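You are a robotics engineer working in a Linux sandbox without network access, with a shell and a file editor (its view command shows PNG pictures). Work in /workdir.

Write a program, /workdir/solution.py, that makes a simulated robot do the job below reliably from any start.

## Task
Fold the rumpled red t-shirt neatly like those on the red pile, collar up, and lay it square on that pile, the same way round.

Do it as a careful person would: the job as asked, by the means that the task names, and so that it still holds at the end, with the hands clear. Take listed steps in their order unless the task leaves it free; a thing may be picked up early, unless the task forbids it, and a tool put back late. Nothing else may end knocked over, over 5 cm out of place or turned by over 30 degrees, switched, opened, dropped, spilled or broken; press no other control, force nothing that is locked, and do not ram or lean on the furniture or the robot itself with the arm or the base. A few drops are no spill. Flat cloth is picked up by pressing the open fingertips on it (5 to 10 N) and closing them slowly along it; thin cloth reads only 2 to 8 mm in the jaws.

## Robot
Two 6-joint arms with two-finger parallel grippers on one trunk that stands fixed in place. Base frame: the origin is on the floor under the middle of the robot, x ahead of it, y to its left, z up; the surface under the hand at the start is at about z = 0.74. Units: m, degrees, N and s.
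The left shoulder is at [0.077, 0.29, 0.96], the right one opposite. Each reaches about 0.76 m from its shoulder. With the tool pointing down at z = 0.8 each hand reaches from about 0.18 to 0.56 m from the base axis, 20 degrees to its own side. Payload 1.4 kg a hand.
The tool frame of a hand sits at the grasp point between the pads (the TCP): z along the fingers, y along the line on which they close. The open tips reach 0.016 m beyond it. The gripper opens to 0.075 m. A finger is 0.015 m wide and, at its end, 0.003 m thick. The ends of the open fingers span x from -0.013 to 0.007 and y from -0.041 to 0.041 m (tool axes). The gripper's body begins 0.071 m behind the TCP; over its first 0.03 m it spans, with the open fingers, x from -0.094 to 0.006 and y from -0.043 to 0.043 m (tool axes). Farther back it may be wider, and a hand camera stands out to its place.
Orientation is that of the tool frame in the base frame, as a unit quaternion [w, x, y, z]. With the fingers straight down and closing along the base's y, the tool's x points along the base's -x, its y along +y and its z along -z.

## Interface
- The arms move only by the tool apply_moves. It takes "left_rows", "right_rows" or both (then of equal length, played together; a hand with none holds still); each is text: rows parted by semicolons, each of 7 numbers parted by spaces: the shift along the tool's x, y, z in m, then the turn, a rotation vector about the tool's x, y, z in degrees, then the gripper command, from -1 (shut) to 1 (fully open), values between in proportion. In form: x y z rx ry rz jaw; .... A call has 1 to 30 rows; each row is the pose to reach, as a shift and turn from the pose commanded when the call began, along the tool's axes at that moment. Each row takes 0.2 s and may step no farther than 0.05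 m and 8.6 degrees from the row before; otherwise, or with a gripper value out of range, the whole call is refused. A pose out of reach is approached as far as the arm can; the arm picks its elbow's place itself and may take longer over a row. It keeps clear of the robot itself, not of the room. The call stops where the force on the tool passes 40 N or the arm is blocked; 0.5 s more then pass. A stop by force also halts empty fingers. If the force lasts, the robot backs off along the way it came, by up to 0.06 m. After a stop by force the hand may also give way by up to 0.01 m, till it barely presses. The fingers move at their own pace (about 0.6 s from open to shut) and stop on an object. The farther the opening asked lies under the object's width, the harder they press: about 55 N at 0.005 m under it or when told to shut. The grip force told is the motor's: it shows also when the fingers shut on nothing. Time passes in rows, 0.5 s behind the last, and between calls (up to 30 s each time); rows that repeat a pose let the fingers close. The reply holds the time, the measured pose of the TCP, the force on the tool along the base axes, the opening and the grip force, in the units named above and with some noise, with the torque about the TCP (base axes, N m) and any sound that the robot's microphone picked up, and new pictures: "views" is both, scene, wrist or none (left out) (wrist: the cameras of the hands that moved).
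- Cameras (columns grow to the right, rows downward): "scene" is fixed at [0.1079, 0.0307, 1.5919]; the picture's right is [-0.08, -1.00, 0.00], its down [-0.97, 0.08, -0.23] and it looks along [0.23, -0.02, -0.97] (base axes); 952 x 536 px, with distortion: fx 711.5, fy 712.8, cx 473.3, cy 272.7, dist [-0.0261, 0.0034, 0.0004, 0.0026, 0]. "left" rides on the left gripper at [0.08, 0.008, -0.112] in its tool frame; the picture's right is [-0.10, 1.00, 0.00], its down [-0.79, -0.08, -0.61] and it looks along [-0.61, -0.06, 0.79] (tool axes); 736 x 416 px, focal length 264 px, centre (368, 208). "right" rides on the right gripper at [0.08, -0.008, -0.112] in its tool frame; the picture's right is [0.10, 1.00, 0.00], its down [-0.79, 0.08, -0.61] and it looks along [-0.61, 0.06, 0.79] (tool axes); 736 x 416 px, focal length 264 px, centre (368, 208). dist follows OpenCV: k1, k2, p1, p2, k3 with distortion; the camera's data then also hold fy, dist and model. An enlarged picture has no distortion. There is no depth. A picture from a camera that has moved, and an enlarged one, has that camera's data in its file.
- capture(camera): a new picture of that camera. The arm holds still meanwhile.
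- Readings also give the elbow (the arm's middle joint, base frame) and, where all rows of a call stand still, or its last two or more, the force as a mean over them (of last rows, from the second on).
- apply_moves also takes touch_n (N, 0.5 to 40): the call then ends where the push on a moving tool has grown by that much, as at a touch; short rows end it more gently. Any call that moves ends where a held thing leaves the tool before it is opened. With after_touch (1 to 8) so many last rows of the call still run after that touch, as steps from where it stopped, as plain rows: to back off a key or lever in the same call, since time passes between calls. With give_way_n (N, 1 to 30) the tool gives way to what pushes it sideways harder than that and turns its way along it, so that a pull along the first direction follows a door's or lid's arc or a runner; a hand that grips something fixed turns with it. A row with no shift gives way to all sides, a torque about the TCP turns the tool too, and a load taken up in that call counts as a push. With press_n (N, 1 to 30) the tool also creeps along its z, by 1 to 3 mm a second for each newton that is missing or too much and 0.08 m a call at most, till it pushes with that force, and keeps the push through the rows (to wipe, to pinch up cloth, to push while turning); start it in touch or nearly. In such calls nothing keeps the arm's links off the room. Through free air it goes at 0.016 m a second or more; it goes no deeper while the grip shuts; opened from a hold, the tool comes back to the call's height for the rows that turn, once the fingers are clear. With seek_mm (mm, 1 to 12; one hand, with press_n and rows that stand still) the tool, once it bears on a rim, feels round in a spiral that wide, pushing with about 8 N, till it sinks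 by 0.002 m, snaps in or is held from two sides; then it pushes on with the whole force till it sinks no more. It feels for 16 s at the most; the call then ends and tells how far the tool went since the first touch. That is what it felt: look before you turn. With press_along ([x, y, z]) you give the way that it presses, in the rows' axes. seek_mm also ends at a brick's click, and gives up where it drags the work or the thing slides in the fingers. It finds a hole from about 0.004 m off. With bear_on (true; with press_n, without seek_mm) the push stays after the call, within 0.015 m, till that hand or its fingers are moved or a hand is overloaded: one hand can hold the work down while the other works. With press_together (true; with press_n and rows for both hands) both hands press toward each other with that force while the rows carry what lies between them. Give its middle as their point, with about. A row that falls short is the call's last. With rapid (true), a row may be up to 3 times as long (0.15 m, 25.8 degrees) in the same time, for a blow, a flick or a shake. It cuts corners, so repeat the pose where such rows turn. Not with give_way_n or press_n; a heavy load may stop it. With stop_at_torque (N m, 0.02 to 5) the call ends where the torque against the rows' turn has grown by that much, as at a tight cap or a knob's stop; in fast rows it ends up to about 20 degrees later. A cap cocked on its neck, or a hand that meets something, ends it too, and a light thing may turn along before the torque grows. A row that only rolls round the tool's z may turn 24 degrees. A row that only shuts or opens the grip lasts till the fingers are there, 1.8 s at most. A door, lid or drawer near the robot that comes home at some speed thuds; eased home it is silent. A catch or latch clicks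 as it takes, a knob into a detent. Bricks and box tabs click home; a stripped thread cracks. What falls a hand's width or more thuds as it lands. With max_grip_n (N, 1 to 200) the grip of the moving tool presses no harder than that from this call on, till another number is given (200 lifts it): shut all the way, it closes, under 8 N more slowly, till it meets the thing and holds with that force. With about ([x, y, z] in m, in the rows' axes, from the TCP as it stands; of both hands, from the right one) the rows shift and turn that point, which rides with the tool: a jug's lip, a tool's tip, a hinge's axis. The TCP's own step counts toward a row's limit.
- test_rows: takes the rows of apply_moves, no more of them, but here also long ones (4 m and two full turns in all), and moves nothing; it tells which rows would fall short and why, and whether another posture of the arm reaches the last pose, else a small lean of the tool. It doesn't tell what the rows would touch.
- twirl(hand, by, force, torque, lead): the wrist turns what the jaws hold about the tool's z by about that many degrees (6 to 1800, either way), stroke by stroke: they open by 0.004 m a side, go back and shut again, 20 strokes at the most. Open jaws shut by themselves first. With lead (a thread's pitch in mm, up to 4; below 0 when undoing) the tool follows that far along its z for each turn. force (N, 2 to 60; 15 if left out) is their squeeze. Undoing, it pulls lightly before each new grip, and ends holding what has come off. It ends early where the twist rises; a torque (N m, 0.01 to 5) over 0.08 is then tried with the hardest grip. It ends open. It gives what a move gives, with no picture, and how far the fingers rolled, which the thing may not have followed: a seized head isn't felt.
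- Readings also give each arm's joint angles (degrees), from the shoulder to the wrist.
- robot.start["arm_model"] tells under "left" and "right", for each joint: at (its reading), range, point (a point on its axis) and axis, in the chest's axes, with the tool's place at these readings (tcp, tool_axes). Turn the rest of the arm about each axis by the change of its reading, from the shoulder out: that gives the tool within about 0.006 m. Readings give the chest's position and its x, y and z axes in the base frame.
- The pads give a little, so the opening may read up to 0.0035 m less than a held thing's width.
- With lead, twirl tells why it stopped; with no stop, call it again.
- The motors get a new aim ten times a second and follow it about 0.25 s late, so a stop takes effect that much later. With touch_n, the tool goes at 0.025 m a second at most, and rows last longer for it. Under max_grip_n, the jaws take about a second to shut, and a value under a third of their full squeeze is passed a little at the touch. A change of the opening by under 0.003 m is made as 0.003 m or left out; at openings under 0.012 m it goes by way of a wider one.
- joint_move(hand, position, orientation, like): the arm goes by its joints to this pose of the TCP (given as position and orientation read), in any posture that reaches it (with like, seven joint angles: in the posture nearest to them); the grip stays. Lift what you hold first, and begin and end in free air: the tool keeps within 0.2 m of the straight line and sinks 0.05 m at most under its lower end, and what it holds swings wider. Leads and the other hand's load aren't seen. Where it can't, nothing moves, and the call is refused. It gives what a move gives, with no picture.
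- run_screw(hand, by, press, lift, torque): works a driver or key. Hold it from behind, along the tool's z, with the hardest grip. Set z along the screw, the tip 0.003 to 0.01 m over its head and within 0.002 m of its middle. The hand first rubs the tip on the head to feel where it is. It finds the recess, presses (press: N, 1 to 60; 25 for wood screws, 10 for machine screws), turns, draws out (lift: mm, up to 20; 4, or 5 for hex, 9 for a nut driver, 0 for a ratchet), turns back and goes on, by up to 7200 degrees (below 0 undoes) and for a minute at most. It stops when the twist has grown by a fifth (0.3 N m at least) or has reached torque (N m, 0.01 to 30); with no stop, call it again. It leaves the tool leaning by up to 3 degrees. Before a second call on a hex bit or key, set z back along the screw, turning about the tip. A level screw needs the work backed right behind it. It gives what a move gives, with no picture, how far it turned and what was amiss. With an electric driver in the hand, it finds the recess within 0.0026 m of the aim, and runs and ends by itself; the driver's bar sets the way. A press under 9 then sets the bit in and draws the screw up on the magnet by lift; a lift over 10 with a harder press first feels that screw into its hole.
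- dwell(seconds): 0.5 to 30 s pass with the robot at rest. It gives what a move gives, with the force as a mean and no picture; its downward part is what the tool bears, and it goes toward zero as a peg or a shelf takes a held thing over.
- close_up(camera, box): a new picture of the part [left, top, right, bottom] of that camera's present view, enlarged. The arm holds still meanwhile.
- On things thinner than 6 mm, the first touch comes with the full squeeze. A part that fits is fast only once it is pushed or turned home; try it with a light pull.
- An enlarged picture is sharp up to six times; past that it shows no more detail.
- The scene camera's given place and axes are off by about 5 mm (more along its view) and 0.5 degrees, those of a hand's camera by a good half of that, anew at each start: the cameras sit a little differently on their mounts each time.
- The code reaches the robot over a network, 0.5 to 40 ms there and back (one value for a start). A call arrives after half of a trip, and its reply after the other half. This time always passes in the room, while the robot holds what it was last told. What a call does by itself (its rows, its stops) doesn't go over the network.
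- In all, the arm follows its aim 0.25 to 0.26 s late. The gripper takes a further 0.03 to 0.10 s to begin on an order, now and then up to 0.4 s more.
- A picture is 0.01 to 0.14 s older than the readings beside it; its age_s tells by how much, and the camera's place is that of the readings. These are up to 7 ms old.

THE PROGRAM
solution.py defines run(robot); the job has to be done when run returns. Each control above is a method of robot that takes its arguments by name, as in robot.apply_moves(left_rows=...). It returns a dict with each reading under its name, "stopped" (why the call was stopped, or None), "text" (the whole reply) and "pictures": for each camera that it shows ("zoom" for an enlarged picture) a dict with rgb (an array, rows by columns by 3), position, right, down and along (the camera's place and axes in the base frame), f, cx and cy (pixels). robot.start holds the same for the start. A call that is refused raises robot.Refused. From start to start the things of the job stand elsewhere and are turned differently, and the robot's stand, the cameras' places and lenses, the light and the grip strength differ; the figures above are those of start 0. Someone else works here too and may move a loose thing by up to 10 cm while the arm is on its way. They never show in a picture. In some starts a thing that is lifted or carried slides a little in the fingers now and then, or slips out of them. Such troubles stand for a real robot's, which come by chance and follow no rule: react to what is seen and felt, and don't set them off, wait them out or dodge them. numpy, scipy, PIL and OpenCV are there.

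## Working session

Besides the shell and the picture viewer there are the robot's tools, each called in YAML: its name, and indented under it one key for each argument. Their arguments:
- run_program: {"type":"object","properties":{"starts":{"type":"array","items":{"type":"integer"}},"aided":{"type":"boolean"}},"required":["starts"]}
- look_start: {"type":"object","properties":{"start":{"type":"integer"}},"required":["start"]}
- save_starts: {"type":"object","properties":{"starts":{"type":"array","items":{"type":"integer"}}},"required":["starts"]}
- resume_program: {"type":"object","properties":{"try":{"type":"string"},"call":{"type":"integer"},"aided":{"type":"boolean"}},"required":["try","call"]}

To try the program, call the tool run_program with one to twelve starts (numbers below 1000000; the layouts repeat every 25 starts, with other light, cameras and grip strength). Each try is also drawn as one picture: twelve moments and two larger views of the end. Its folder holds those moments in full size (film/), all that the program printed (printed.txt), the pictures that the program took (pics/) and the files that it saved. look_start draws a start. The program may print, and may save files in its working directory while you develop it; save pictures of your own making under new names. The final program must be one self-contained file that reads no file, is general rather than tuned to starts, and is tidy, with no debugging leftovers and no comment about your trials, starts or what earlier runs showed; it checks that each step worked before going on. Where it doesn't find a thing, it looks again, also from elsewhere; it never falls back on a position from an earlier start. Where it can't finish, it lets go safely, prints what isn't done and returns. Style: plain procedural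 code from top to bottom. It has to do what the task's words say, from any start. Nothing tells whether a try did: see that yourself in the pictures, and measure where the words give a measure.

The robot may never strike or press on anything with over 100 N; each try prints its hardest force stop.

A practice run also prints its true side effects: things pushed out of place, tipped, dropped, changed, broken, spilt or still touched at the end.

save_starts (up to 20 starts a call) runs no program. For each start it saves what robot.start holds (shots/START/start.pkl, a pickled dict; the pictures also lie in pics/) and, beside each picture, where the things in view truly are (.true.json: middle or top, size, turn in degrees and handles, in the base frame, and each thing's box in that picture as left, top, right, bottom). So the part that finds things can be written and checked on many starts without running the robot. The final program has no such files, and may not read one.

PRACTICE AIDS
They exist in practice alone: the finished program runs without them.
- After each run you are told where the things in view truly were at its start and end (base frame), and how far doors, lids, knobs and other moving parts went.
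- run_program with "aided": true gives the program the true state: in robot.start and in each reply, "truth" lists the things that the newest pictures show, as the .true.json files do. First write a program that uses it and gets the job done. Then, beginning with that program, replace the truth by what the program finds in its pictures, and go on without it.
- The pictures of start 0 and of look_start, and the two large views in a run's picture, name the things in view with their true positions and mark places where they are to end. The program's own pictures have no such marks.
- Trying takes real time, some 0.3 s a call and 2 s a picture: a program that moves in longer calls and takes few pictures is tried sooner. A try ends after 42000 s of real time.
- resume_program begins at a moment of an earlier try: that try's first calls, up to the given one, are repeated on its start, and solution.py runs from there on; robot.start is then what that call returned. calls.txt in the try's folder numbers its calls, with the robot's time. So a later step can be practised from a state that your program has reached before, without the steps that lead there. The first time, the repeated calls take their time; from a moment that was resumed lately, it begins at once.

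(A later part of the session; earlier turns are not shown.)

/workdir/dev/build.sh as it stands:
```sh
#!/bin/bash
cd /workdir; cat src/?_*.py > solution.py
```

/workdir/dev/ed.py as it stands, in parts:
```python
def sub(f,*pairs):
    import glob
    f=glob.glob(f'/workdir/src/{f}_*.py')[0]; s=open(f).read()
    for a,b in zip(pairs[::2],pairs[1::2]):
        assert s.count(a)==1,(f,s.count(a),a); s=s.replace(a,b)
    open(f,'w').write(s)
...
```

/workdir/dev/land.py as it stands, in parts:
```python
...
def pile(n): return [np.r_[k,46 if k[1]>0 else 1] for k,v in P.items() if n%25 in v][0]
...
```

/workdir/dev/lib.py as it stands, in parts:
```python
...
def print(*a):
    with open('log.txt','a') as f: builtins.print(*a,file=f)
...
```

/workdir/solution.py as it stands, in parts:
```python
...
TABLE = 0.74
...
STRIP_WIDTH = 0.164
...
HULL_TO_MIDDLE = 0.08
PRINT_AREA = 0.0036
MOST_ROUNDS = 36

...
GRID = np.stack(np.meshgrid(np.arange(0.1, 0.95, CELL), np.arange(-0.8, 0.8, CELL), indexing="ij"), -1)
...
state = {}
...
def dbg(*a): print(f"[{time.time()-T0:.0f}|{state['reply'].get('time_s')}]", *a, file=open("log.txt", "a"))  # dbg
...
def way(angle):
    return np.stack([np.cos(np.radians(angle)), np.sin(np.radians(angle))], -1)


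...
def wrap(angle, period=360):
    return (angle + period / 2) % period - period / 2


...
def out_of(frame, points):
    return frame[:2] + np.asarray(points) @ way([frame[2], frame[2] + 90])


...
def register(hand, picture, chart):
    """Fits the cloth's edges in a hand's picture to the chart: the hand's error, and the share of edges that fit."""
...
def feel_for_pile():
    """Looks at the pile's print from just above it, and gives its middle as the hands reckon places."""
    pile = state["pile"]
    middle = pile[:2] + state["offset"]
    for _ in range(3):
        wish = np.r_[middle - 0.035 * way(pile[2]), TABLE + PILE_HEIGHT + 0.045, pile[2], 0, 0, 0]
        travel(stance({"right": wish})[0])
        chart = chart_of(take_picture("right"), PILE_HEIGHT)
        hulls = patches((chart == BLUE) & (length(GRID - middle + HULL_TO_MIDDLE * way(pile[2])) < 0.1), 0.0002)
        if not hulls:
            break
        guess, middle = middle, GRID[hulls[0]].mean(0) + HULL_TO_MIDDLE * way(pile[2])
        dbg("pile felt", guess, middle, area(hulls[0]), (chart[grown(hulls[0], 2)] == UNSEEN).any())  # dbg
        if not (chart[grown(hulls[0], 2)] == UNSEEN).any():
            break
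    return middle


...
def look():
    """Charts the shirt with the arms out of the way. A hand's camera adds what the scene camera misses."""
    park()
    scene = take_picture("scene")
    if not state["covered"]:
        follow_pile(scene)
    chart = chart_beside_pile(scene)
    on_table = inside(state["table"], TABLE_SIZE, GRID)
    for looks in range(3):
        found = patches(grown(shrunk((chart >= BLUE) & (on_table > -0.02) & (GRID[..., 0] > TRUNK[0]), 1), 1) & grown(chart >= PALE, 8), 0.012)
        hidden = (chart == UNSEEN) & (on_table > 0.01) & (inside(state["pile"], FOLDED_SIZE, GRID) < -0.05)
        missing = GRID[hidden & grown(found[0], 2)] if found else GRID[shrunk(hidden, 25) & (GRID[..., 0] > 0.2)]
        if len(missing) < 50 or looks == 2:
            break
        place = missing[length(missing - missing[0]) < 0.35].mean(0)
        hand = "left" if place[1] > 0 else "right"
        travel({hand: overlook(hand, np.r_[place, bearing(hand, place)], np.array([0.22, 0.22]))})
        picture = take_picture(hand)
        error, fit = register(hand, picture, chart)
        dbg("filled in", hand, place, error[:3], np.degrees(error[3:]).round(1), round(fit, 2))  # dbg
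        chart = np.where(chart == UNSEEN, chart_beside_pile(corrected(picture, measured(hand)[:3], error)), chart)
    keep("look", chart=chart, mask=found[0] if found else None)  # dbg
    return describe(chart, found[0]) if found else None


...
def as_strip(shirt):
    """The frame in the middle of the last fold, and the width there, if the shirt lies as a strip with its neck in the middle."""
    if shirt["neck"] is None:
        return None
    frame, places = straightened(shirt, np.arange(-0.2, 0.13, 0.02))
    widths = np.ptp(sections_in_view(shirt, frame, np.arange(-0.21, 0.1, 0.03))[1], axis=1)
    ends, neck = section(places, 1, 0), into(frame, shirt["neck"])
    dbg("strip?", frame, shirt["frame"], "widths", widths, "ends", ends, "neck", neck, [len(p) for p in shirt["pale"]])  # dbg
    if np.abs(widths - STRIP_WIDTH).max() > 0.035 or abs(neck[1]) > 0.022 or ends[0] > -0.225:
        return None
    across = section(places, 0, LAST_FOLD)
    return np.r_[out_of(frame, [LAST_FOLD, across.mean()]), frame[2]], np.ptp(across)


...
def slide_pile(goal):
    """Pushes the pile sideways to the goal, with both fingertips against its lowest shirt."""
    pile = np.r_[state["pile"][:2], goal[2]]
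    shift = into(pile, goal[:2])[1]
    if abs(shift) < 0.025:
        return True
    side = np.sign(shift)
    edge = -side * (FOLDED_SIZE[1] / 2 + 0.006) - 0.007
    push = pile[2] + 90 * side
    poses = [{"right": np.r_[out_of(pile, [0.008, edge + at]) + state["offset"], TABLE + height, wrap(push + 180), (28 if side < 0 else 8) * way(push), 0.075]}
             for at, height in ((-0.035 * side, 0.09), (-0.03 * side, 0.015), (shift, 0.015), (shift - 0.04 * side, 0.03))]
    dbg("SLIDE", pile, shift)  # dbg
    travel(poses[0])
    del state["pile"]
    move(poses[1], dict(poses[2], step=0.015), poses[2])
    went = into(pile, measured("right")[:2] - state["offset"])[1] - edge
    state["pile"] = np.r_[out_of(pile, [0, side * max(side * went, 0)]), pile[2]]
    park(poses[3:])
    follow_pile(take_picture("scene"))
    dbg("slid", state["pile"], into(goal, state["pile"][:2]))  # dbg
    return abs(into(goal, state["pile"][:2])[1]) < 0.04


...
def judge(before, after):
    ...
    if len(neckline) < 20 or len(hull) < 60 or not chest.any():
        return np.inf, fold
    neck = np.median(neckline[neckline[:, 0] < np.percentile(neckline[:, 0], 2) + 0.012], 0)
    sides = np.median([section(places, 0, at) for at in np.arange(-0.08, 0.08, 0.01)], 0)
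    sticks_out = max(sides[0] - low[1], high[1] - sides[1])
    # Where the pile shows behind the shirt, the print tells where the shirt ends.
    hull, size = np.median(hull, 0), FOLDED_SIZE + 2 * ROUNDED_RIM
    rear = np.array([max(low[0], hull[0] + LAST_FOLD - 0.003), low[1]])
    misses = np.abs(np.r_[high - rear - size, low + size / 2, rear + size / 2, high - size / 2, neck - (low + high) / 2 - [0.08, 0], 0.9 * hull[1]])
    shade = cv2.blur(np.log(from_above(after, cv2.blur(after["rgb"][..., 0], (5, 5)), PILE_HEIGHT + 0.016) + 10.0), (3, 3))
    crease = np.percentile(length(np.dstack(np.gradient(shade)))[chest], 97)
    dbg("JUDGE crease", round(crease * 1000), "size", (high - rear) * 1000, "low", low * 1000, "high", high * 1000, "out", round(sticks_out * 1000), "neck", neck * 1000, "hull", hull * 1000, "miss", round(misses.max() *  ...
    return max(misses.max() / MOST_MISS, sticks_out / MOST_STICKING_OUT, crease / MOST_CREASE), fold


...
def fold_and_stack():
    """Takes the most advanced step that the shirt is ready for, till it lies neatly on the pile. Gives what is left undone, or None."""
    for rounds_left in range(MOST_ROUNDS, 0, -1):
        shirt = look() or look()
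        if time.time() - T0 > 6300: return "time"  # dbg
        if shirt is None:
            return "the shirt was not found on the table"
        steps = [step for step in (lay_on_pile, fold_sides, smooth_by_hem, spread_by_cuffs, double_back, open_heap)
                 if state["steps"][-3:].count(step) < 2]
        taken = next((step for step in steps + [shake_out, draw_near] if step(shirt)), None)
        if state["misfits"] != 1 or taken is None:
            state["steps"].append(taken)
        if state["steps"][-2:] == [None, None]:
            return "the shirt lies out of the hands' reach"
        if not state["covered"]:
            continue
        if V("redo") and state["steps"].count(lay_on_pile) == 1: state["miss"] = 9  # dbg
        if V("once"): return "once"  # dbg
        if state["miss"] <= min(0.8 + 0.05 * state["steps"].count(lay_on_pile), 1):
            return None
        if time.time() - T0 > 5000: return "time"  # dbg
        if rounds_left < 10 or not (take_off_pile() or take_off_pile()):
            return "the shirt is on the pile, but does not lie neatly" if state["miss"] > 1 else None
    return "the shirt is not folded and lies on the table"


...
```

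View /workdir/pics/a.png

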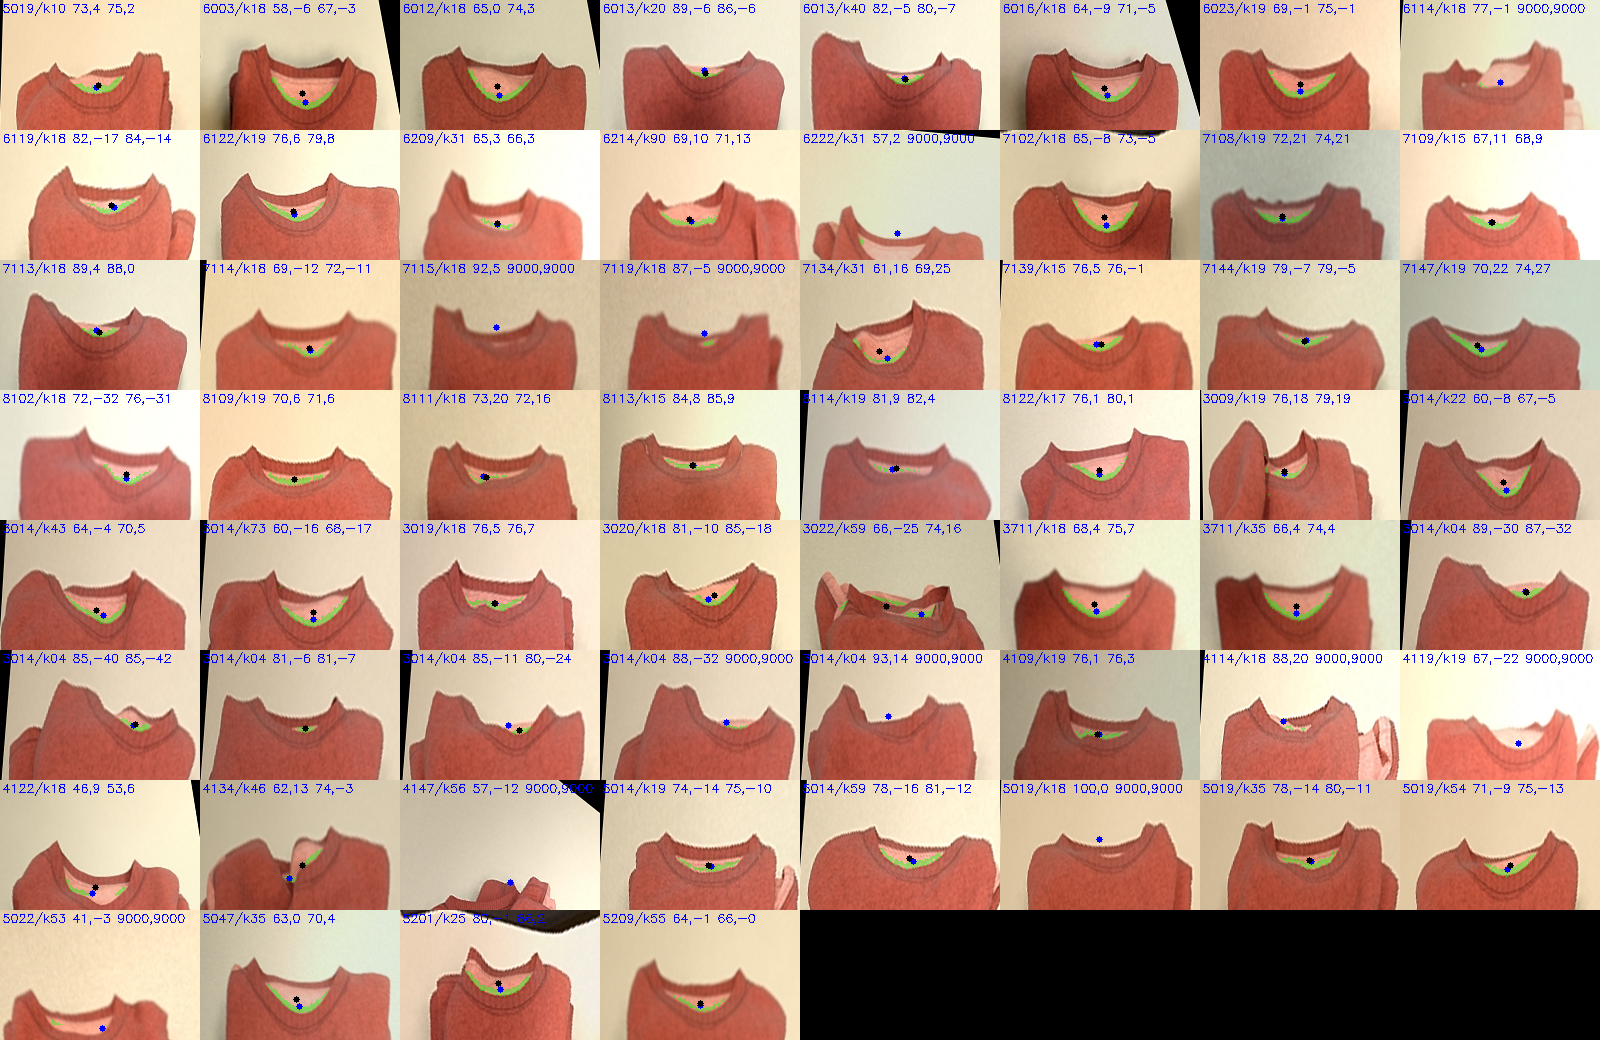

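```bash
cd /workdir; cp -r src /tmp/src_069; cat dev/ed.py; python3 - <<'E'
import sys; sys.path.insert(0,'dev')
from ed import *
sub('a','MOST_ROUNDS = 36','MOST_ROUNDS = 48')
sub('g','''    if np.abs(widths - STRIP_WIDTH).max() > 0.035 or abs(neck[1]) > 0.022 or ends[0] > -0.225:
        return None
''','''    if np.abs(widths - STRIP_WIDTH).max() > 0.035 or abs(widths.mean() - STRIP_WIDTH) > 0.016 or abs(neck[1]) > 0.022 or ends[0] > -0.225:
        return None
''',
'''        if state["miss"] <= min(0.8 + 0.05 * state["steps"].count(lay_on_pile), 1):
''','''        print(f"The shirt lies on the pile, off by {state['miss']:.0%} of what is allowed.")
        if state["miss"] <= min(0.7 + 0.05 * state["steps"].count(lay_on_pile), 1):
''')
E
cat > dev/final.sh <<'E'
#!/bin/bash
cd /workdir; cat src/?_*.py | grep -v '# dbg$' > solution.py
E
chmod +x dev/final.sh; dev/final.sh; wc -l solution.py; grep -n "dbg\|keep(\|V(\|T0\|truth\|os\.\|pickle\|zoom" solution.py
cat > /tmp/lint.py <<'E'
import ast,builtins,re,collections
src=open('/workdir/solution.py').read(); t=ast.parse(src)
top=set(dir(builtins))
for n in t.body:
    if isinstance(n,ast.FunctionDef): top.add(n.name)
    elif isinstance(n,(ast.Import,ast.ImportFrom)): top|={(a.asname or a.name) for a in n.names}
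    else: top|={x.id for x in ast.walk(n) if isinstance(x,ast.Name) and isinstance(x.ctx,ast.Store)}
used=collections.Counter(x.id for x in ast.walk(t) if isinstance(x,ast.Name) and isinstance(x.ctx,ast.Load))
print('unused top',[n for n in top-set(dir(builtins)) if not used[n]])
for f in t.body:
    if not isinstance(f,ast.FunctionDef): continue
    st={x.id for x in ast.walk(f) if isinstance(x,ast.Name) and isinstance(x.ctx,ast.Store)}|{a.arg for x in ast.walk(f) if isinstance(x,ast.arguments) for a in x.args+x.kwonlyargs+[y for y in (x.vararg,x.kwarg) if y]}|{x.name for x in ast.walk(f) if isinstance(x,ast.ExceptHandler)}
    ld={x.id for x in ast.walk(f) if isinstance(x,ast.Name) and isinstance(x.ctx,ast.Load)}
    if ld-st-top: print('undefined',f.name,ld-st-top)
    if st-ld-{'_'}: print('unused',f.name,st-ld-{'_'})
print(collections.Counter(re.findall(r'state\["([^"]+)"\]',src)))
print('longest',sorted(len(l) for l in src.split('\n'))[-8:])
E
python3 /tmp/lint.py; python3 - <<'E'
import random
r=random.SystemRandom()
lay=r.sample(range(25),12); print(sorted(lay),[r.randrange(1300,39000)*25+l for l in sorted(lay)])
E
```

```text
def sub(f,*pairs):
    import glob
    f=glob.glob(f'/workdir/src/{f}_*.py')[0]; s=open(f).read()
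    for a,b in zip(pairs[::2],pairs[1::2]):
        assert s.count(a)==1,(f,s.count(a),a); s=s.replace(a,b)
    open(f,'w').write(s)
def fn(name,text):
    "replace function"
    import glob,re
    for f in glob.glob('/workdir/src/?_*.py'):
        s=open(f).read(); m=re.search(rf'^def {name}\(.*?(?=\n+^\S|\n*\Z)',s,re.S|re.M)
        if m:
            open(f,'w').write(s[:m.start()]+text.strip('\n')+s[m.end():] if text else s[:m.start()]+s[m.end():].lstrip('\n')); return
    raise KeyError(name)
1467 solution.py
unused top ['run']
unused feel_for_pile {'guess'}
unused look {'fit'}
Counter({'pile': 26, 'offset': 20, 'table': 15, 'reply': 9, 'bias': 7, 'covered': 7, 'steps': 6, 'doubt': 5, 'touches': 4, 'robot': 4, 'misfits': 4, 'left': 3, 'right': 3, 'miss': 3, 'mounts': 2, 'in view': 2, 'shaken': 2, 'fold': 2, 'first red': 1})
longest [136, 138, 138, 139, 143, 148, 149, 159]
[3, 7, 9, 11, 12, 17, 18, 19, 20, 21, 23, 24] [235228, 616357, 246084, 254461, 137637, 145867, 465293, 928194, 82095, 868021, 973323, 214149]
```

```bash
cd /workdir; python3 - <<'E'
import sys; sys.path.insert(0,'dev')
from ed import *
sub('e','''        guess, middle = middle, GRID[hulls[0]].mean(0) + HULL_TO_MIDDLE * way(pile[2])
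        dbg("pile felt", guess, middle,''','''        middle = GRID[hulls[0]].mean(0) + HULL_TO_MIDDLE * way(pile[2])
        dbg("pile felt", middle,''',
'''        error, fit = register(hand, picture, chart)
        dbg("filled in", hand, place, error[:3], np.degrees(error[3:]).round(1), round(fit, 2))  # dbg''','''        error = register(hand, picture, chart)[0]
        dbg("filled in", hand, place, error[:3], np.degrees(error[3:]).round(1))  # dbg''')
sub('g','''    if np.abs(widths - STRIP_WIDTH).max() > 0.035 or abs(widths.mean() - STRIP_WIDTH) > 0.016 or abs(neck[1]) > 0.022 or ends[0] > -0.225:
        return None
''','''    even = np.abs(widths - STRIP_WIDTH).max() < 0.035 and abs(widths.mean() - STRIP_WIDTH) < 0.016
    if not even or abs(neck[1]) > 0.022 or ends[0] > -0.225:
        return None
''',
'''    misses = np.abs(np.r_[high - rear - size, low + size / 2, rear + size / 2, high - size / 2, neck - (low + high) / 2 - [0.08, 0], 0.9 * hull[1]])
''','''    misses = np.abs(np.r_[high - rear - size, low + size / 2, rear + size / 2, high - size / 2,
                          neck - (low + high) / 2 - [0.08, 0], 0.9 * hull[1]])
''',
'''    poses = [{"right": np.r_[out_of(pile, [0.008, edge + at]) + state["offset"], TABLE + height, wrap(push + 180), (28 if side < 0 else 8) * way(push), 0.075]}
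''','''    lean = (28 if side < 0 else 8) * way(push)
    poses = [{"right": np.r_[out_of(pile, [0.008, edge + at]) + state["offset"], TABLE + height, wrap(push + 180), lean, 0.075]}
''')
E
dev/build.sh; python3 dev/dry.py '069_start8114/k14' 2>&1 | tail -5 | cut -c1-200; dev/final.sh; python3 /tmp/lint.py; tail -c 600 solution.py
```

```text
069_start8114/k14_look.pkl
unused top ['run']
Counter({'pile': 26, 'offset': 20, 'table': 15, 'reply': 9, 'bias': 7, 'covered': 7, 'steps': 6, 'doubt': 5, 'touches': 4, 'robot': 4, 'misfits': 4, 'left': 3, 'right': 3, 'miss': 3, 'mounts': 2, 'in view': 2, 'shaken': 2, 'fold': 2, 'first red': 1})
longest [134, 135, 136, 136, 138, 139, 143, 149]
.start["pictures"][hand], tool_axes(state[hand])[0]
        state["mounts"][hand] = (picture["position"] - state[hand][:3]) @ axes, camera_axes(picture) @ axes, picture["f"]
    if not survey():
        print("Not done: the pile of folded shirts was not found.")
        return
    home = state["pile"]
    slides = length(berth() - home) > 0
    undone = fold_and_stack()
    if slides and not (slide_pile(home) or slide_pile(home)):
        print("Not done: the pile is not back in its place.")
    park()
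    print(f"Not done: {undone}." if undone else "Done: the shirt lies folded on the pile.")
```

run_program:
  starts: [235228,616357,246084,254461,137637,145867,465293,928194,82095,868021,973323,214149]
  aided: false

```text
start 235228: the program ran to its end; ended at 374 s after 240 calls; force stops 0; side effects: none; picture: runs/070_start235228/film.png
truly, at the start (base frame, m): red t-shirt middle [0.511, -0.226, 0.762], its own corners (two of the hem, then the upper outer ends) [[0.456, -0.231, 0.743], [0.517, -0.222, 0.742], [0.521, -0.296, 0.741], [0.509, -0.103, 0.741]], the middle of its top edge [0.566, -0.209, 0.742], 22% lying open; folded red t-shirt middle [0.483, -0.497, 0.771], turned -89.0 degrees; folded red t-shirt middle [0.494, -0.504, 0.75], turned -91.0 degrees
truly, at the end (base frame, m): red t-shirt middle [0.49, -0.495, 0.795], its own corners (two of the hem, then the upper outer ends) [[0.559, -0.45, 0.786], [0.543, -0.511, 0.785], [0.575, -0.448, 0.784], [0.536, -0.517, 0.793]], the middle of its top edge [0.613, -0.513, 0.783], 29% lying open; bolt pack middle [0.38, -0.747, 0.748], turned -83.0 degrees; folded red t-shirt middle [0.502, -0.49, 0.771], turned -94.0 degrees; folded red t-shirt middle [0.513, -0.468, 0.75], turned -85.0 degrees
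truly, parts that move: flat card box inner wall turns from 90 (shut) to 0 (open) degrees: -0 at the start, -0 to -0 on the way, -0 at the end; flat card box wall top turns from 90 (shut) to 0 (open) degrees: -0 at the start, -0 to -0 on the way, -0 at the end; flat card box front wall turns from 90 (shut) to 0 (open) degrees: -0 at the start, -0 to -0 on the way, -0 at the end
The shirt lies on the pile, off by 79% of what is allowed.
The shirt lies on the pile, off by 66% of what is allowed.
Done: the shirt lies folded on the pile.

start 616357: the program ran to its end; ended at 160 s after 104 calls; force stops 0; side effects: none; picture: runs/070_start616357/film.png
truly, at the start (base frame, m): red t-shirt middle [0.423, -0.193, 0.762], its own corners (two of the hem, then the upper outer ends) [[0.369, -0.208, 0.743], [0.428, -0.188, 0.742], [0.445, -0.26, 0.741], [0.399, -0.072, 0.742]], the middle of its top edge [0.474, -0.167, 0.742], 22% lying open; folded red t-shirt middle [0.433, -0.447, 0.771], turned -89.0 degrees; folded red t-shirt middle [0.444, -0.454, 0.75], turned -91.0 degrees; bolt pack middle [0.33, -0.697, 0.748], turned -83.0 degrees; fuse pack middle [0.405, -0.697, 0.748], turned -95.0 degrees
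truly, at the end (base frame, m): red t-shirt middle [0.404, -0.447, 0.796], its own corners (two of the hem, then the upper outer ends) [[0.458, -0.429, 0.784], [0.479, -0.461, 0.786], [0.462, -0.4, 0.785], [0.477, -0.494, 0.809]], the middle of its top edge [0.526, -0.44, 0.783], 27% lying open; bolt pack middle [0.33, -0.697, 0.748], turned -83.0 degrees; fuse pack middle [0.405, -0.697, 0.748], turned -95.0 degrees; folded red t-shirt middle [0.424, -0.444, 0.771], turned -86.0 degrees; folded red t-shirt middle [0.438, -0.436, 0.75], turned -85.0 degrees; flat card box right front ear middle [0.291, -0.87, 0.741], turned to -0.0 degrees (shut 90.0, open 0.0); flat card box inner wall middle [0.41, -0.807, 0.741], turned to -0.0 degrees (shut 90.0, open 0.0); balancer pack middle [0.485, -0.697, 0.749], turned -86.0 degrees; flat card box wall top middle [0.41, -0.838, 0.741], turned to -0.0 degrees (shut 90.0, open 0.0)
truly, parts that move: flat card box inner wall turns from 90 (shut) to 0 (open) degrees: -0 at the start, -0 to -0 on the way, -0 at the end; flat card box wall top turns from 90 (shut) to 0 (open) degrees: -0 at the start, -0 to -0 on the way, -0 at the end; flat card box right front ear turns from 90 (shut) to 0 (open) degrees: -0 at the start, -0 to -0 on the way, -0 at the end
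The shirt lies on the pile, off by 34% of what is allowed.
Done: the shirt lies folded on the pile.

start 246084: the program ran to its end; ended at 165 s after 103 calls; force stops 0; side effects: none; picture: runs/070_start246084/film.png
truly, at the start (base frame, m): red t-shirt middle [0.493, 0.259, 0.762], its own corners (two of the hem, then the upper outer ends) [[0.466, 0.211, 0.743], [0.493, 0.266, 0.742], [0.556, 0.229, 0.741], [0.39, 0.326, 0.742]], the middle of its top edge [0.51, 0.315, 0.742], 22% lying open; folded red t-shirt middle [0.658, 0.026, 0.771], turned -44.0 degrees
truly, at the end (base frame, m): red t-shirt middle [0.64, 0.009, 0.796], its own corners (two of the hem, then the upper outer ends) [[0.675, 0.067, 0.783], [0.707, 0.033, 0.791], [0.651, 0.08, 0.792], [0.712, 0.01, 0.791]], the middle of its top edge [0.727, 0.1, 0.783], 28% lying open
truly, parts that move: flat card box inner wall turns from 90 (shut) to 0 (open) degrees: -0 at the start, -0 to -0 on the way, -0 at the end; flat card box wall top turns from 90 (shut) to 0 (open) degrees: -0 at the start, -0 to -0 on the way, -0 at the end; flat card box front wall turns from 90 (shut) to 0 (open) degrees: -0 at the start, -0 to -0 on the way, -0 at the end; flat card box right front ear turns from 90 (shut) to 0 (open) degrees: -0 at the start, -0 to -0 on the way, -0 at the end; flat card box left front ear turns from 90 (shut) to 0 (open) degrees: -0 at the start, -0 to -0 on the way, -0 at the end
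The shirt lies on the pile, off by 53% of what is allowed.
Done: the shirt lies folded on the pile.

start 254461: the program ran to its end; ended at 155 s after 101 calls; force stops 0; side effects: none; picture: runs/070_start254461/film.png
truly, at the start (base frame, m): red t-shirt middle [0.395, -0.041, 0.762], its own corners (two of the hem, then the upper outer ends) [[0.34, -0.054, 0.743], [0.4, -0.036, 0.742], [0.414, -0.109, 0.741], [0.375, 0.08, 0.742]], the middle of its top edge [0.447, -0.016, 0.742], 22% lying open; folded red t-shirt middle [0.433, -0.347, 0.771], turned -89.0 degrees; folded red t-shirt middle [0.444, -0.354, 0.75], turned -91.0 degrees
truly, at the end (base frame, m): red t-shirt middle [0.419, -0.337, 0.795], its own corners (two of the hem, then the upper outer ends) [[0.488, -0.319, 0.792], [0.511, -0.36, 0.787], [0.454, -0.326, 0.787], [0.492, -0.377, 0.805]], the middle of its top edge [0.535, -0.354, 0.783], 27% lying open; bolt pack middle [0.33, -0.597, 0.748], turned -83.0 degrees; flat card box right front ear middle [0.291, -0.77, 0.741], turned to -0.0 degrees (shut 90.0, open 0.0); fuse pack middle [0.405, -0.597, 0.748], turned -95.0 degrees; flat card box inner wall middle [0.41, -0.707, 0.741], turned to -0.0 degrees (shut 90.0, open 0.0); flat card box wall top middle [0.41, -0.738, 0.741], turned to -0.0 degrees (shut 90.0, open 0.0); flat card box front wall middle [0.41, -0.769, 0.741], turned to -0.0 degrees (shut 90.0, open 0.0); flat card box right side middle [0.291, -0.87, 0.741], turned to -0.0 degrees (shut 90.0, open 0.0); balancer pack middle [0.485, -0.597, 0.749], turned -86.0 degrees; folded red t-shirt middle [0.428, -0.346, 0.771], turned -88.0 degrees; folded red t-shirt middle [0.439, -0.353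, 0.75], turned -90.0 degrees
truly, parts that move: flat card box inner wall turns from 90 (shut) to 0 (open) degrees: -0 at the start, -0 to -0 on the way, -0 at the end; flat card box wall top turns from 90 (shut) to 0 (open) degrees: -0 at the start, -0 to -0 on the way, -0 at the end; flat card box front wall turns from 90 (shut) to 0 (open) degrees: -0 at the start, -0 to -0 on the way, -0 at the end; flat card box right side turns from 90 (shut) to 0 (open) degrees: -0 at the start, -0 to -0 on the way, -0 at the end; flat card box right front ear turns from 90 (shut) to 0 (open) degrees: -0 at the start, -0 to -0 on the way, -0 at the end; flat card box left front ear turns from 90 (shut) to 0 (open) degrees: -0 at the start, -0 to -0 on the way, -0 at the end
The shirt lies on the pile, off by 61% of what is allowed.
Done: the shirt lies folded on the pile.

start 137637: the program ran to its end; ended at 880 s after 575 calls; force stops 0; side effects: none; picture: runs/070_start137637/film.png
truly, at the start (base frame, m): red t-shirt middle [0.411, 0.108, 0.762], its own corners (two of the hem, then the upper outer ends) [[0.356, 0.108, 0.743], [0.417, 0.112, 0.742], [0.415, 0.038, 0.741], [0.419, 0.231, 0.742]], the middle of its top edge [0.468, 0.121, 0.742], 22% lying open; folded red t-shirt middle [0.433, -0.197, 0.771], turned -89.0 degrees; folded red t-shirt middle [0.444, -0.204, 0.75], turned -91.0 degrees
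truly, at the end (base frame, m): red t-shirt middle [0.414, -0.196, 0.795], its own corners (two of the hem, then the upper outer ends) [[0.484, -0.114, 0.786], [0.469, -0.227, 0.787], [0.509, -0.165, 0.785], [0.458, -0.208, 0.785]], the middle of its top edge [0.537, -0.19, 0.785], 31% lying open; flat card box right front ear middle [0.291, -0.62, 0.741], turned to -0.0 degrees (shut 90.0, open 0.0); flat card box right side middle [0.291, -0.72, 0.741], turned to -0.0 degrees (shut 90.0, open 0.0); bolt pack middle [0.33, -0.447, 0.748], turned -83.0 degrees; flat card box wall top middle [0.41, -0.588, 0.741], turned to -0.0 degrees (shut 90.0, open 0.0); flat card box inner wall middle [0.41, -0.557, 0.741], turned to -0.0 degrees (shut 90.0, open 0.0); flat card box front wall middle [0.41, -0.619, 0.741], turned to -0.0 degrees (shut 90.0, open 0.0); flat card box right back ear middle [0.291, -0.82, 0.741], turned to 0.0 degrees (shut 90.0, open 0.0); fuse pack middle [0.405, -0.447, 0.748], turned -95.0 degrees; flat card box middle [0.41, -0.72, 0.741], turned -180.0 degrees; flat card box back wall middle [0.41, -0.822, 0.741], turned to -0.0 degrees (shut 90.0, open 0.0); balancer pack middle [0.485, -0.447, 0.749], turned -86.0 degrees; flat card box right lid wing middle [0.302, -0.922, 0.741], turned to 0.0 degrees (shut 90.0, open 0.0)
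truly, parts that move: flat card box right front ear turns from 90 (shut) to 0 (open) degrees: -0 at the start, -0 to -0 on the way, -0 at the end; flat card box right side turns from 90 (shut) to 0 (open) degrees: -0 at the start, -0 to -0 on the way, -0 at the end; flat card box wall top turns from 90 (shut) to 0 (open) degrees: -0 at the start, -0 to -0 on the way, -0 at the end; flat card box inner wall turns from 90 (shut) to 0 (open) degrees: -0 at the start, -0 to -0 on the way, -0 at the end; flat card box front wall turns from 90 (shut) to 0 (open) degrees: -0 at the start, -0 to -0 on the way, -0 at the end; flat card box back wall turns from 90 (shut) to 0 (open) degrees: -0 at the start, -0 to -0 on the way, -0 at the end; flat card box left front ear turns from 90 (shut) to 0 (open) degrees: -0 at the start, -0 to -0 on the way, -0 at the end; flat card box right back ear turns from 90 (shut) to 0 (open) degrees: 0 at the start, 0 to 0 on the way, 0 at the end
The shirt lies on the pile, off by 78% of what is allowed.
The shirt lies on the pile, off by 103% of what is allowed.
The shirt lies on the pile, off by 67% of what is allowed.
Done: the shirt lies folded on the pile.

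start 145867: the program ran to its end; ended at 162 s after 100 calls; force stops 0; side effects: none; picture: runs/070_start145867/film.png
truly, at the start (base frame, m): red t-shirt middle [0.505, -0.091, 0.762], its own corners (two of the hem, then the upper outer ends) [[0.456, -0.117, 0.743], [0.509, -0.085, 0.742], [0.541, -0.151, 0.741], [0.455, 0.021, 0.741]], the middle of its top edge [0.549, -0.054, 0.742], 22% lying open; folded red t-shirt middle [0.433, -0.397, 0.771], turned -89.0 degrees; folded red t-shirt middle [0.444, -0.404, 0.75], turned -91.0 degrees
truly, at the end (base frame, m): red t-shirt middle [0.411, -0.399, 0.797], its own corners (two of the hem, then the upper outer ends) [[0.498, -0.373, 0.788], [0.481, -0.448, 0.786], [0.47, -0.355, 0.799], [0.467, -0.459, 0.805]], the middle of its top edge [0.526, -0.414, 0.783], 27% lying open; bolt pack middle [0.33, -0.647, 0.748], turned -83.0 degrees; fuse pack middle [0.405, -0.647, 0.748], turned -95.0 degrees; flat card box right front ear middle [0.291, -0.82, 0.741], turned to -0.0 degrees (shut 90.0, open 0.0); folded red t-shirt middle [0.422, -0.405, 0.771], turned -92.0 degrees; flat card box inner wall middle [0.41, -0.757, 0.741], turned to -0.0 degrees (shut 90.0, open 0.0); folded red t-shirt middle [0.435, -0.404, 0.75], turned -94.0 degrees; flat card box wall top middle [0.41, -0.788, 0.741], turned to -0.0 degrees (shut 90.0, open 0.0); balancer pack middle [0.485, -0.647, 0.749], turned -86.0 degrees; flat card box front wall middle [0.41, -0.819, 0.741], turned to -0.0 degrees (shut 90.0, open 0.0); flat card box right side middle [0.291, -0.92, 0.741], turned to -0.0 degrees (shut 90.0, open 0.0)
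truly, parts that move: flat card box inner wall turns from 90 (shut) to 0 (open) degrees: -0 at the start, -0 to -0 on the way, -0 at the end; flat card box wall top turns from 90 (shut) to 0 (open) degrees: -0 at the start, -0 to -0 on the way, -0 at the end; flat card box front wall turns from 90 (shut) to 0 (open) degrees: -0 at the start, -0 to -0 on the way, -0 at the end; flat card box left front ear turns from 90 (shut) to 0 (open) degrees: -0 at the start, -0 to -0 on the way, -0 at the end; flat card box right front ear turns from 90 (shut) to 0 (open) degrees: -0 at the start, -0 to -0 on the way, -0 at the end; flat card box right side turns from 90 (shut) to 0 (open) degrees: -0 at the start, -0 to -0 on the way, -0 at the end
The shirt lies on the pile, off by 55% of what is allowed.
Done: the shirt lies folded on the pile.

start 465293: the program ran to its end; ended at 161 s after 109 calls; force stops 0; side effects: none; picture: runs/070_start465293/film.png
truly, at the start (base frame, m): red t-shirt middle [0.476, -0.06, 0.762], its own corners (two of the hem, then the upper outer ends) [[0.422, -0.075, 0.743], [0.481, -0.055, 0.742], [0.498, -0.127, 0.741], [0.451, 0.06, 0.742]], the middle of its top edge [0.527, -0.033, 0.742], 22% lying open; folded red t-shirt middle [0.433, -0.397, 0.771], turned -89.0 degrees; folded red t-shirt middle [0.444, -0.404, 0.75], turned -91.0 degrees
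truly, at the end (base frame, m): red t-shirt middle [0.4, -0.393, 0.797], its own corners (two of the hem, then the upper outer ends) [[0.462, -0.346, 0.783], [0.462, -0.425, 0.787], [0.452, -0.39, 0.783], [0.469, -0.438, 0.797]], the middle of its top edge [0.531, -0.4, 0.783], 27% lying open; bolt pack middle [0.33, -0.647, 0.748], turned -83.0 degrees; fuse pack middle [0.405, -0.647, 0.748], turned -95.0 degrees; flat card box right front ear middle [0.291, -0.82, 0.741], turned to -0.0 degrees (shut 90.0, open 0.0); flat card box inner wall middle [0.41, -0.757, 0.741], turned to -0.0 degrees (shut 90.0, open 0.0); folded red t-shirt middle [0.427, -0.387, 0.771], turned -89.0 degrees; flat card box wall top middle [0.41, -0.788, 0.741], turned to -0.0 degrees (shut 90.0, open 0.0); balancer pack middle [0.485, -0.647, 0.749], turned -86.0 degrees; folded red t-shirt middle [0.442, -0.382, 0.75], turned -88.0 degrees; flat card box front wall middle [0.41, -0.819, 0.741], turned to -0.0 degrees (shut 90.0, open 0.0); flat card box right side middle [0.291, -0.92, 0.741], turned to -0.0 degrees (shut 90.0, open 0.0)
truly, parts that move: flat card box inner wall turns from 90 (shut) to 0 (open) degrees: -0 at the start, -0 to -0 on the way, -0 at the end; flat card box wall top turns from 90 (shut) to 0 (open) degrees: -0 at the start, -0 to -0 on the way, -0 at the end; flat card box front wall turns from 90 (shut) to 0 (open) degrees: -0 at the start, -0 to -0 on the way, -0 at the end; flat card box right front ear turns from 90 (shut) to 0 (open) degrees: -0 at the start, -0 to -0 on the way, -0 at the end; flat card box right side turns from 90 (shut) to 0 (open) degrees: -0 at the start, -0 to -0 on the way, -0 at the end
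The shirt lies on the pile, off by 61% of what is allowed.
Done: the shirt lies folded on the pile.

start 928194: the program ran to its end; ended at 1376 s after 866 calls; force stops 0; side effects: none; picture: runs/070_start928194/film.png
truly, at the start (base frame, m): red t-shirt middle [0.498, 0.231, 0.762], its own corners (two of the hem, then the upper outer ends) [[0.47, 0.182, 0.743], [0.497, 0.238, 0.742], [0.561, 0.2, 0.741], [0.394, 0.298, 0.742]], the middle of its top edge [0.514, 0.286, 0.742], 22% lying open; folded red t-shirt middle [0.658, 0.026, 0.771], turned -44.0 degrees
truly, at the end (base frame, m): red t-shirt middle [0.642, 0.017, 0.795], its own corners (two of the hem, then the upper outer ends) [[0.626, 0.1, 0.783], [0.716, 0.026, 0.789], [0.672, 0.08, 0.783], [0.672, 0.049, 0.79]], the middle of its top edge [0.73, 0.116, 0.784], 32% lying open
truly, parts that move: flat card box inner wall turns from 90 (shut) to 0 (open) degrees: -0 at the start, -0 to -0 on the way, -0 at the end; flat card box wall top turns from 90 (shut) to 0 (open) degrees: -0 at the start, -0 to -0 on the way, -0 at the end; flat card box front wall turns from 90 (shut) to 0 (open) degrees: -0 at the start, -0 to -0 on the way, -0 at the end; flat card box right front ear turns from 90 (shut) to 0 (open) degrees: -0 at the start, -0 to -0 on the way, -0 at the end; flat card box left front ear turns from 90 (shut) to 0 (open) degrees: -0 at the start, -0 to -0 on the way, -0 at the end
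The shirt lies on the pile, off by 107% of what is allowed.
The shirt lies on the pile, off by 130% of what is allowed.
The shirt lies on the pile, off by 101% of what is allowed.
The shirt lies on the pile, off by 106% of what is allowed.
The shirt lies on the pile, off by 74% of what is allowed.
Done: the shirt lies folded on the pile.

start 82095: the program ran to its end; ended at 133 s after 85 calls; force stops 0; side effects: none; picture: runs/070_start82095/film.png
truly, at the start (base frame, m): red t-shirt middle [0.385, -0.122, 0.762], its own corners (two of the hem, then the upper outer ends) [[0.329, -0.129, 0.743], [0.39, -0.118, 0.742], [0.397, -0.191, 0.741], [0.377, 0.001, 0.742]], the middle of its top edge [0.439, -0.103, 0.742], 22% lying open; folded red t-shirt middle [0.433, -0.397, 0.771], turned -89.0 degrees; folded red t-shirt middle [0.444, -0.404, 0.75], turned -91.0 degrees
truly, at the end (base frame, m): red t-shirt middle [0.419, -0.406, 0.797], its own corners (two of the hem, then the upper outer ends) [[0.489, -0.403, 0.791], [0.509, -0.458, 0.787], [0.446, -0.386, 0.803], [0.474, -0.471, 0.805]], the middle of its top edge [0.528, -0.424, 0.783], 25% lying open; bolt pack middle [0.33, -0.647, 0.748], turned -83.0 degrees; fuse pack middle [0.405, -0.647, 0.748], turned -95.0 degrees; flat card box right front ear middle [0.291, -0.82, 0.741], turned to -0.0 degrees (shut 90.0, open 0.0); folded red t-shirt middle [0.425, -0.404, 0.771], turned -94.0 degrees; folded red t-shirt middle [0.437, -0.408, 0.75], turned -95.0 degrees; flat card box inner wall middle [0.41, -0.757, 0.741], turned to -0.0 degrees (shut 90.0, open 0.0); balancer pack middle [0.485, -0.647, 0.749], turned -86.0 degrees; flat card box wall top middle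 [0.41, -0.788, 0.741], turned to -0.0 degrees (shut 90.0, open 0.0); flat card box front wall middle [0.41, -0.819, 0.741], turned to -0.0 degrees (shut 90.0, open 0.0); flat card box right side middle [0.291, -0.92, 0.741], turned to -0.0 degrees (shut 90.0, open 0.0)
truly, parts that move: flat card box inner wall turns from 90 (shut) to 0 (open) degrees: -0 at the start, -0 to -0 on the way, -0 at the end; flat card box wall top turns from 90 (shut) to 0 (open) degrees: -0 at the start, -0 to -0 on the way, -0 at the end; flat card box front wall turns from 90 (shut) to 0 (open) degrees: -0 at the start, -0 to -0 on the way, -0 at the end; flat card box right front ear turns from 90 (shut) to 0 (open) degrees: -0 at the start, -0 to -0 on the way, -0 at the end; flat card box right side turns from 90 (shut) to 0 (open) degrees: -0 at the start, -0 to -0 on the way, -0 at the end
The shirt lies on the pile, off by 71% of what is allowed.
Done: the shirt lies folded on the pile.

start 868021: the program ran to its end; ended at 148 s after 100 calls; force stops 0; side effects: none; picture: runs/070_start868021/film.png
truly, at the start (base frame, m): red t-shirt middle [0.371, 0.08, 0.762], its own corners (two of the hem, then the upper outer ends) [[0.316, 0.075, 0.743], [0.377, 0.084, 0.742], [0.381, 0.01, 0.741], [0.369, 0.203, 0.742]], the middle of its top edge [0.426, 0.097, 0.742], 22% lying open; folded red t-shirt middle [0.383, -0.247, 0.771], turned -89.0 degrees; folded red t-shirt middle [0.394, -0.254, 0.75], turned -91.0 degrees
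truly, at the end (base frame, m): red t-shirt middle [0.364, -0.248, 0.795], its own corners (two of the hem, then the upper outer ends) [[0.434, -0.209, 0.788], [0.433, -0.294, 0.785], [0.434, -0.2, 0.802], [0.449, -0.257, 0.783]], the middle of its top edge [0.488, -0.247, 0.783], 30% lying open; flat card box right front ear middle [0.241, -0.67, 0.741], turned to -0.0 degrees (shut 90.0, open 0.0); bolt pack middle [0.28, -0.497, 0.748], turned -83.0 degrees; flat card box right side middle [0.241, -0.77, 0.741], turned to -0.0 degrees (shut 90.0, open 0.0); flat card box inner wall middle [0.36, -0.607, 0.741], turned to -0.0 degrees (shut 90.0, open 0.0); fuse pack middle [0.355, -0.497, 0.748], turned -95.0 degrees; flat card box wall top middle [0.36, -0.638, 0.741], turned to -0.0 degrees (shut 90.0, open 0.0); flat card box front wall middle [0.36, -0.669, 0.741], turned to -0.0 degrees (shut 90.0, open 0.0); flat card box middle [0.36, -0.77, 0.741], turned -180.0 degrees; flat card box right back ear middle [0.241, -0.87, 0.741], turned to 0.0 degrees (shut 90.0, open 0.0); balancer pack middle [0.435, -0.497, 0.749], turned -86.0 degrees; flat card box left front ear middle [0.479, -0.67, 0.741], turned to -0.0 degrees (shut 90.0, open 0.0); flat card box back wall middle [0.36, -0.872, 0.741], turned to -0.0 degrees (shut 90.0, open 0.0)
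truly, parts that move: flat card box inner wall turns from 90 (shut) to 0 (open) degrees: -0 at the start, -0 to -0 on the way, -0 at the end; flat card box wall top turns from 90 (shut) to 0 (open) degrees: -0 at the start, -0 to -0 on the way, -0 at the end; flat card box front wall turns from 90 (shut) to 0 (open) degrees: -0 at the start, -0 to -0 on the way, -0 at the end; flat card box left front ear turns from 90 (shut) to 0 (open) degrees: -0 at the start, -0 to -0 on the way, -0 at the end; flat card box right front ear turns from 90 (shut) to 0 (open) degrees: -0 at the start, -0 to -0 on the way, -0 at the end; flat card box right side turns from 90 (shut) to 0 (open) degrees: -0 at the start, -0 to -0 on the way, -0 at the end; flat card box right back ear turns from 90 (shut) to 0 (open) degrees: 0 at the start, 0 to 0 on the way, 0 at the end; flat card box back wall turns from 90 (shut) to 0 (open) degrees: -0 at the start, -0 to -0 on the way, -0 at the end
The shirt lies on the pile, off by 60% of what is allowed.
Done: the shirt lies folded on the pile.

start 973323: the program ran to its end; ended at 166 s after 104 calls; force stops 0; side effects: none; picture: runs/070_start973323/film.png
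truly, at the start (base frame, m): red t-shirt middle [0.406, -0.192, 0.762], its own corners (two of the hem, then the upper outer ends) [[0.353, -0.209, 0.743], [0.411, -0.187, 0.742], [0.431, -0.258, 0.741], [0.377, -0.073, 0.742]], the middle of its top edge [0.456, -0.163, 0.742], 22% lying open; folded red t-shirt middle [0.433, -0.447, 0.771], turned -89.0 degrees; folded red t-shirt middle [0.444, -0.454, 0.75], turned -91.0 degrees
truly, at the end (base frame, m): red t-shirt middle [0.416, -0.44, 0.795], its own corners (two of the hem, then the upper outer ends) [[0.514, -0.412, 0.786], [0.5, -0.493, 0.786], [0.464, -0.396, 0.797], [0.489, -0.479, 0.797]], the middle of its top edge [0.528, -0.47, 0.783], 27% lying open; bolt pack middle [0.33, -0.697, 0.748], turned -83.0 degrees; folded red t-shirt middle [0.421, -0.448, 0.771], turned -92.0 degrees; folded red t-shirt middle [0.433, -0.441, 0.75], turned -91.0 degrees; flat card box right front ear middle [0.291, -0.87, 0.741], turned to -0.0 degrees (shut 90.0, open 0.0); flat card box inner wall middle [0.41, -0.807, 0.741], turned to -0.0 degrees (shut 90.0, open 0.0); balancer pack middle [0.485, -0.697, 0.749], turned -86.0 degrees; flat card box wall top middle [0.41, -0.838, 0.741], turned to -0.0 degrees (shut 90.0, open 0.0)
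truly, parts that move: flat card box inner wall turns from 90 (shut) to 0 (open) degrees: -0 at the start, -0 to -0 on the way, -0 at the end; flat card box wall top turns from 90 (shut) to 0 (open) degrees: -0 at the start, -0 to -0 on the way, -0 at the end; flat card box right front ear turns from 90 (shut) to 0 (open) degrees: -0 at the start, -0 to -0 on the way, -0 at the end
The shirt lies on the pile, off by 69% of what is allowed.
Done: the shirt lies folded on the pile.

start 214149: the program ran to its end; ended at 357 s after 227 calls; force stops 0; side effects: none; picture: runs/070_start214149/film.png
truly, at the start (base frame, m): red t-shirt middle [0.485, -0.086, 0.762], its own corners (two of the hem, then the upper outer ends) [[0.442, -0.12, 0.743], [0.488, -0.079, 0.742], [0.532, -0.138, 0.741], [0.415, 0.015, 0.742]], the middle of its top edge [0.521, -0.04, 0.742], 22% lying open; folded red t-shirt middle [0.433, -0.397, 0.771], turned -89.0 degrees; folded red t-shirt middle [0.444, -0.404, 0.75], turned -91.0 degrees
truly, at the end (base frame, m): red t-shirt middle [0.402, -0.397, 0.797], its own corners (two of the hem, then the upper outer ends) [[0.468, -0.369, 0.787], [0.45, -0.423, 0.796], [0.457, -0.408, 0.785], [0.476, -0.452, 0.788]], the middle of its top edge [0.53, -0.415, 0.783], 28% lying open; bolt pack middle [0.33, -0.647, 0.748], turned -83.0 degrees; fuse pack middle [0.405, -0.647, 0.748], turned -95.0 degrees; flat card box right front ear middle [0.291, -0.82, 0.741], turned to -0.0 degrees (shut 90.0, open 0.0); folded red t-shirt middle [0.417, -0.395, 0.771], turned -89.0 degrees; flat card box inner wall middle [0.41, -0.757, 0.741], turned to -0.0 degrees (shut 90.0, open 0.0); folded red t-shirt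 middle [0.431, -0.388, 0.75], turned -90.0 degrees; flat card box wall top middle [0.41, -0.788, 0.741], turned to -0.0 degrees (shut 90.0, open 0.0); balancer pack middle [0.485, -0.647, 0.749], turned -86.0 degrees; flat card box front wall middle [0.41, -0.819, 0.741], turned to -0.0 degrees (shut 90.0, open 0.0); flat card box right side middle [0.291, -0.92, 0.741], turned to -0.0 degrees (shut 90.0, open 0.0)
truly, parts that move: flat card box right front ear turns from 90 (shut) to 0 (open) degrees: -0 at the start, -0 to -0 on the way, -0 at the end; flat card box inner wall turns from 90 (shut) to 0 (open) degrees: -0 at the start, -0 to -0 on the way, -0 at the end; flat card box wall top turns from 90 (shut) to 0 (open) degrees: -0 at the start, -0 to -0 on the way, -0 at the end; flat card box front wall turns from 90 (shut) to 0 (open) degrees: -0 at the start, -0 to -0 on the way, -0 at the end; flat card box right side turns from 90 (shut) to 0 (open) degrees: -0 at the start, -0 to -0 on the way, -0 at the end
The shirt lies on the pile, off by 81% of what is allowed.
The shirt lies on the pile, off by 56% of what is allowed.
Done: the shirt lies folded on the pile.
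```

```bash
cd /workdir; cp solution.py /tmp/solution_070.py; cp -r src /tmp/src_070; cat dev/sheet.py; ls runs/070_start235228 runs/070_start235228/film; ls runs/070_start235228/pics | tail -8
```

```text
import sys; sys.path.insert(0,'/workdir/dev')
from u import *
# sheet.py runglob [pattern] [cols] [width] [slice]
runs=sorted(glob.glob(f'/workdir/runs/{sys.argv[1]}'),key=lambda s:(len(s),s))
pat=sys.argv[2] if len(sys.argv)>2 else '*'
n=int(sys.argv[3]) if len(sys.argv)>3 else 3
W=int(sys.argv[4]) if len(sys.argv)>4 else 600
sl=sys.argv[5] if len(sys.argv)>5 else ':'
ims=[]
for run in runs:
  fs=[f for f in sorted(glob.glob(f'{run}/pics/*{pat.replace("top","scene")}.png')) if not os.path.basename(f).startswith('000')]
  for f in eval(f'fs[{sl}]'):
    if pat=='top': im=top(load(f),x=(0.1,0.75),y=(-0.45,0.45),res=0.9/W)
    else: im=cv2.imread(f); im=cv2.resize(im,(W,int(W*im.shape[0]/im.shape[1])),interpolation=cv2.INTER_AREA)
    cv2.putText(im,run.split('start')[-1]+':'+os.path.basename(f)[:3],(25,30),0,0.6,(0,255,0),2); ims.append(im)
tile(ims,n,'/workdir/pics/a.png')
runs/070_start235228:
calls.txt
film
film.png
pics
printed.txt
solution.py

runs/070_start235228/film:
00_0s.png
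01_15s.png
02_32s.png
03_69s.png
04_95s.png
05_117s.png
06_146s.png
07_173s.png
08_215s.png
09_286s.png
10_329s.png
11_374s.png
252_right.json
252_right.png
264_scene.json
264_scene.png
267_right.json
267_right.png
271_scene.json
271_scene.png
```

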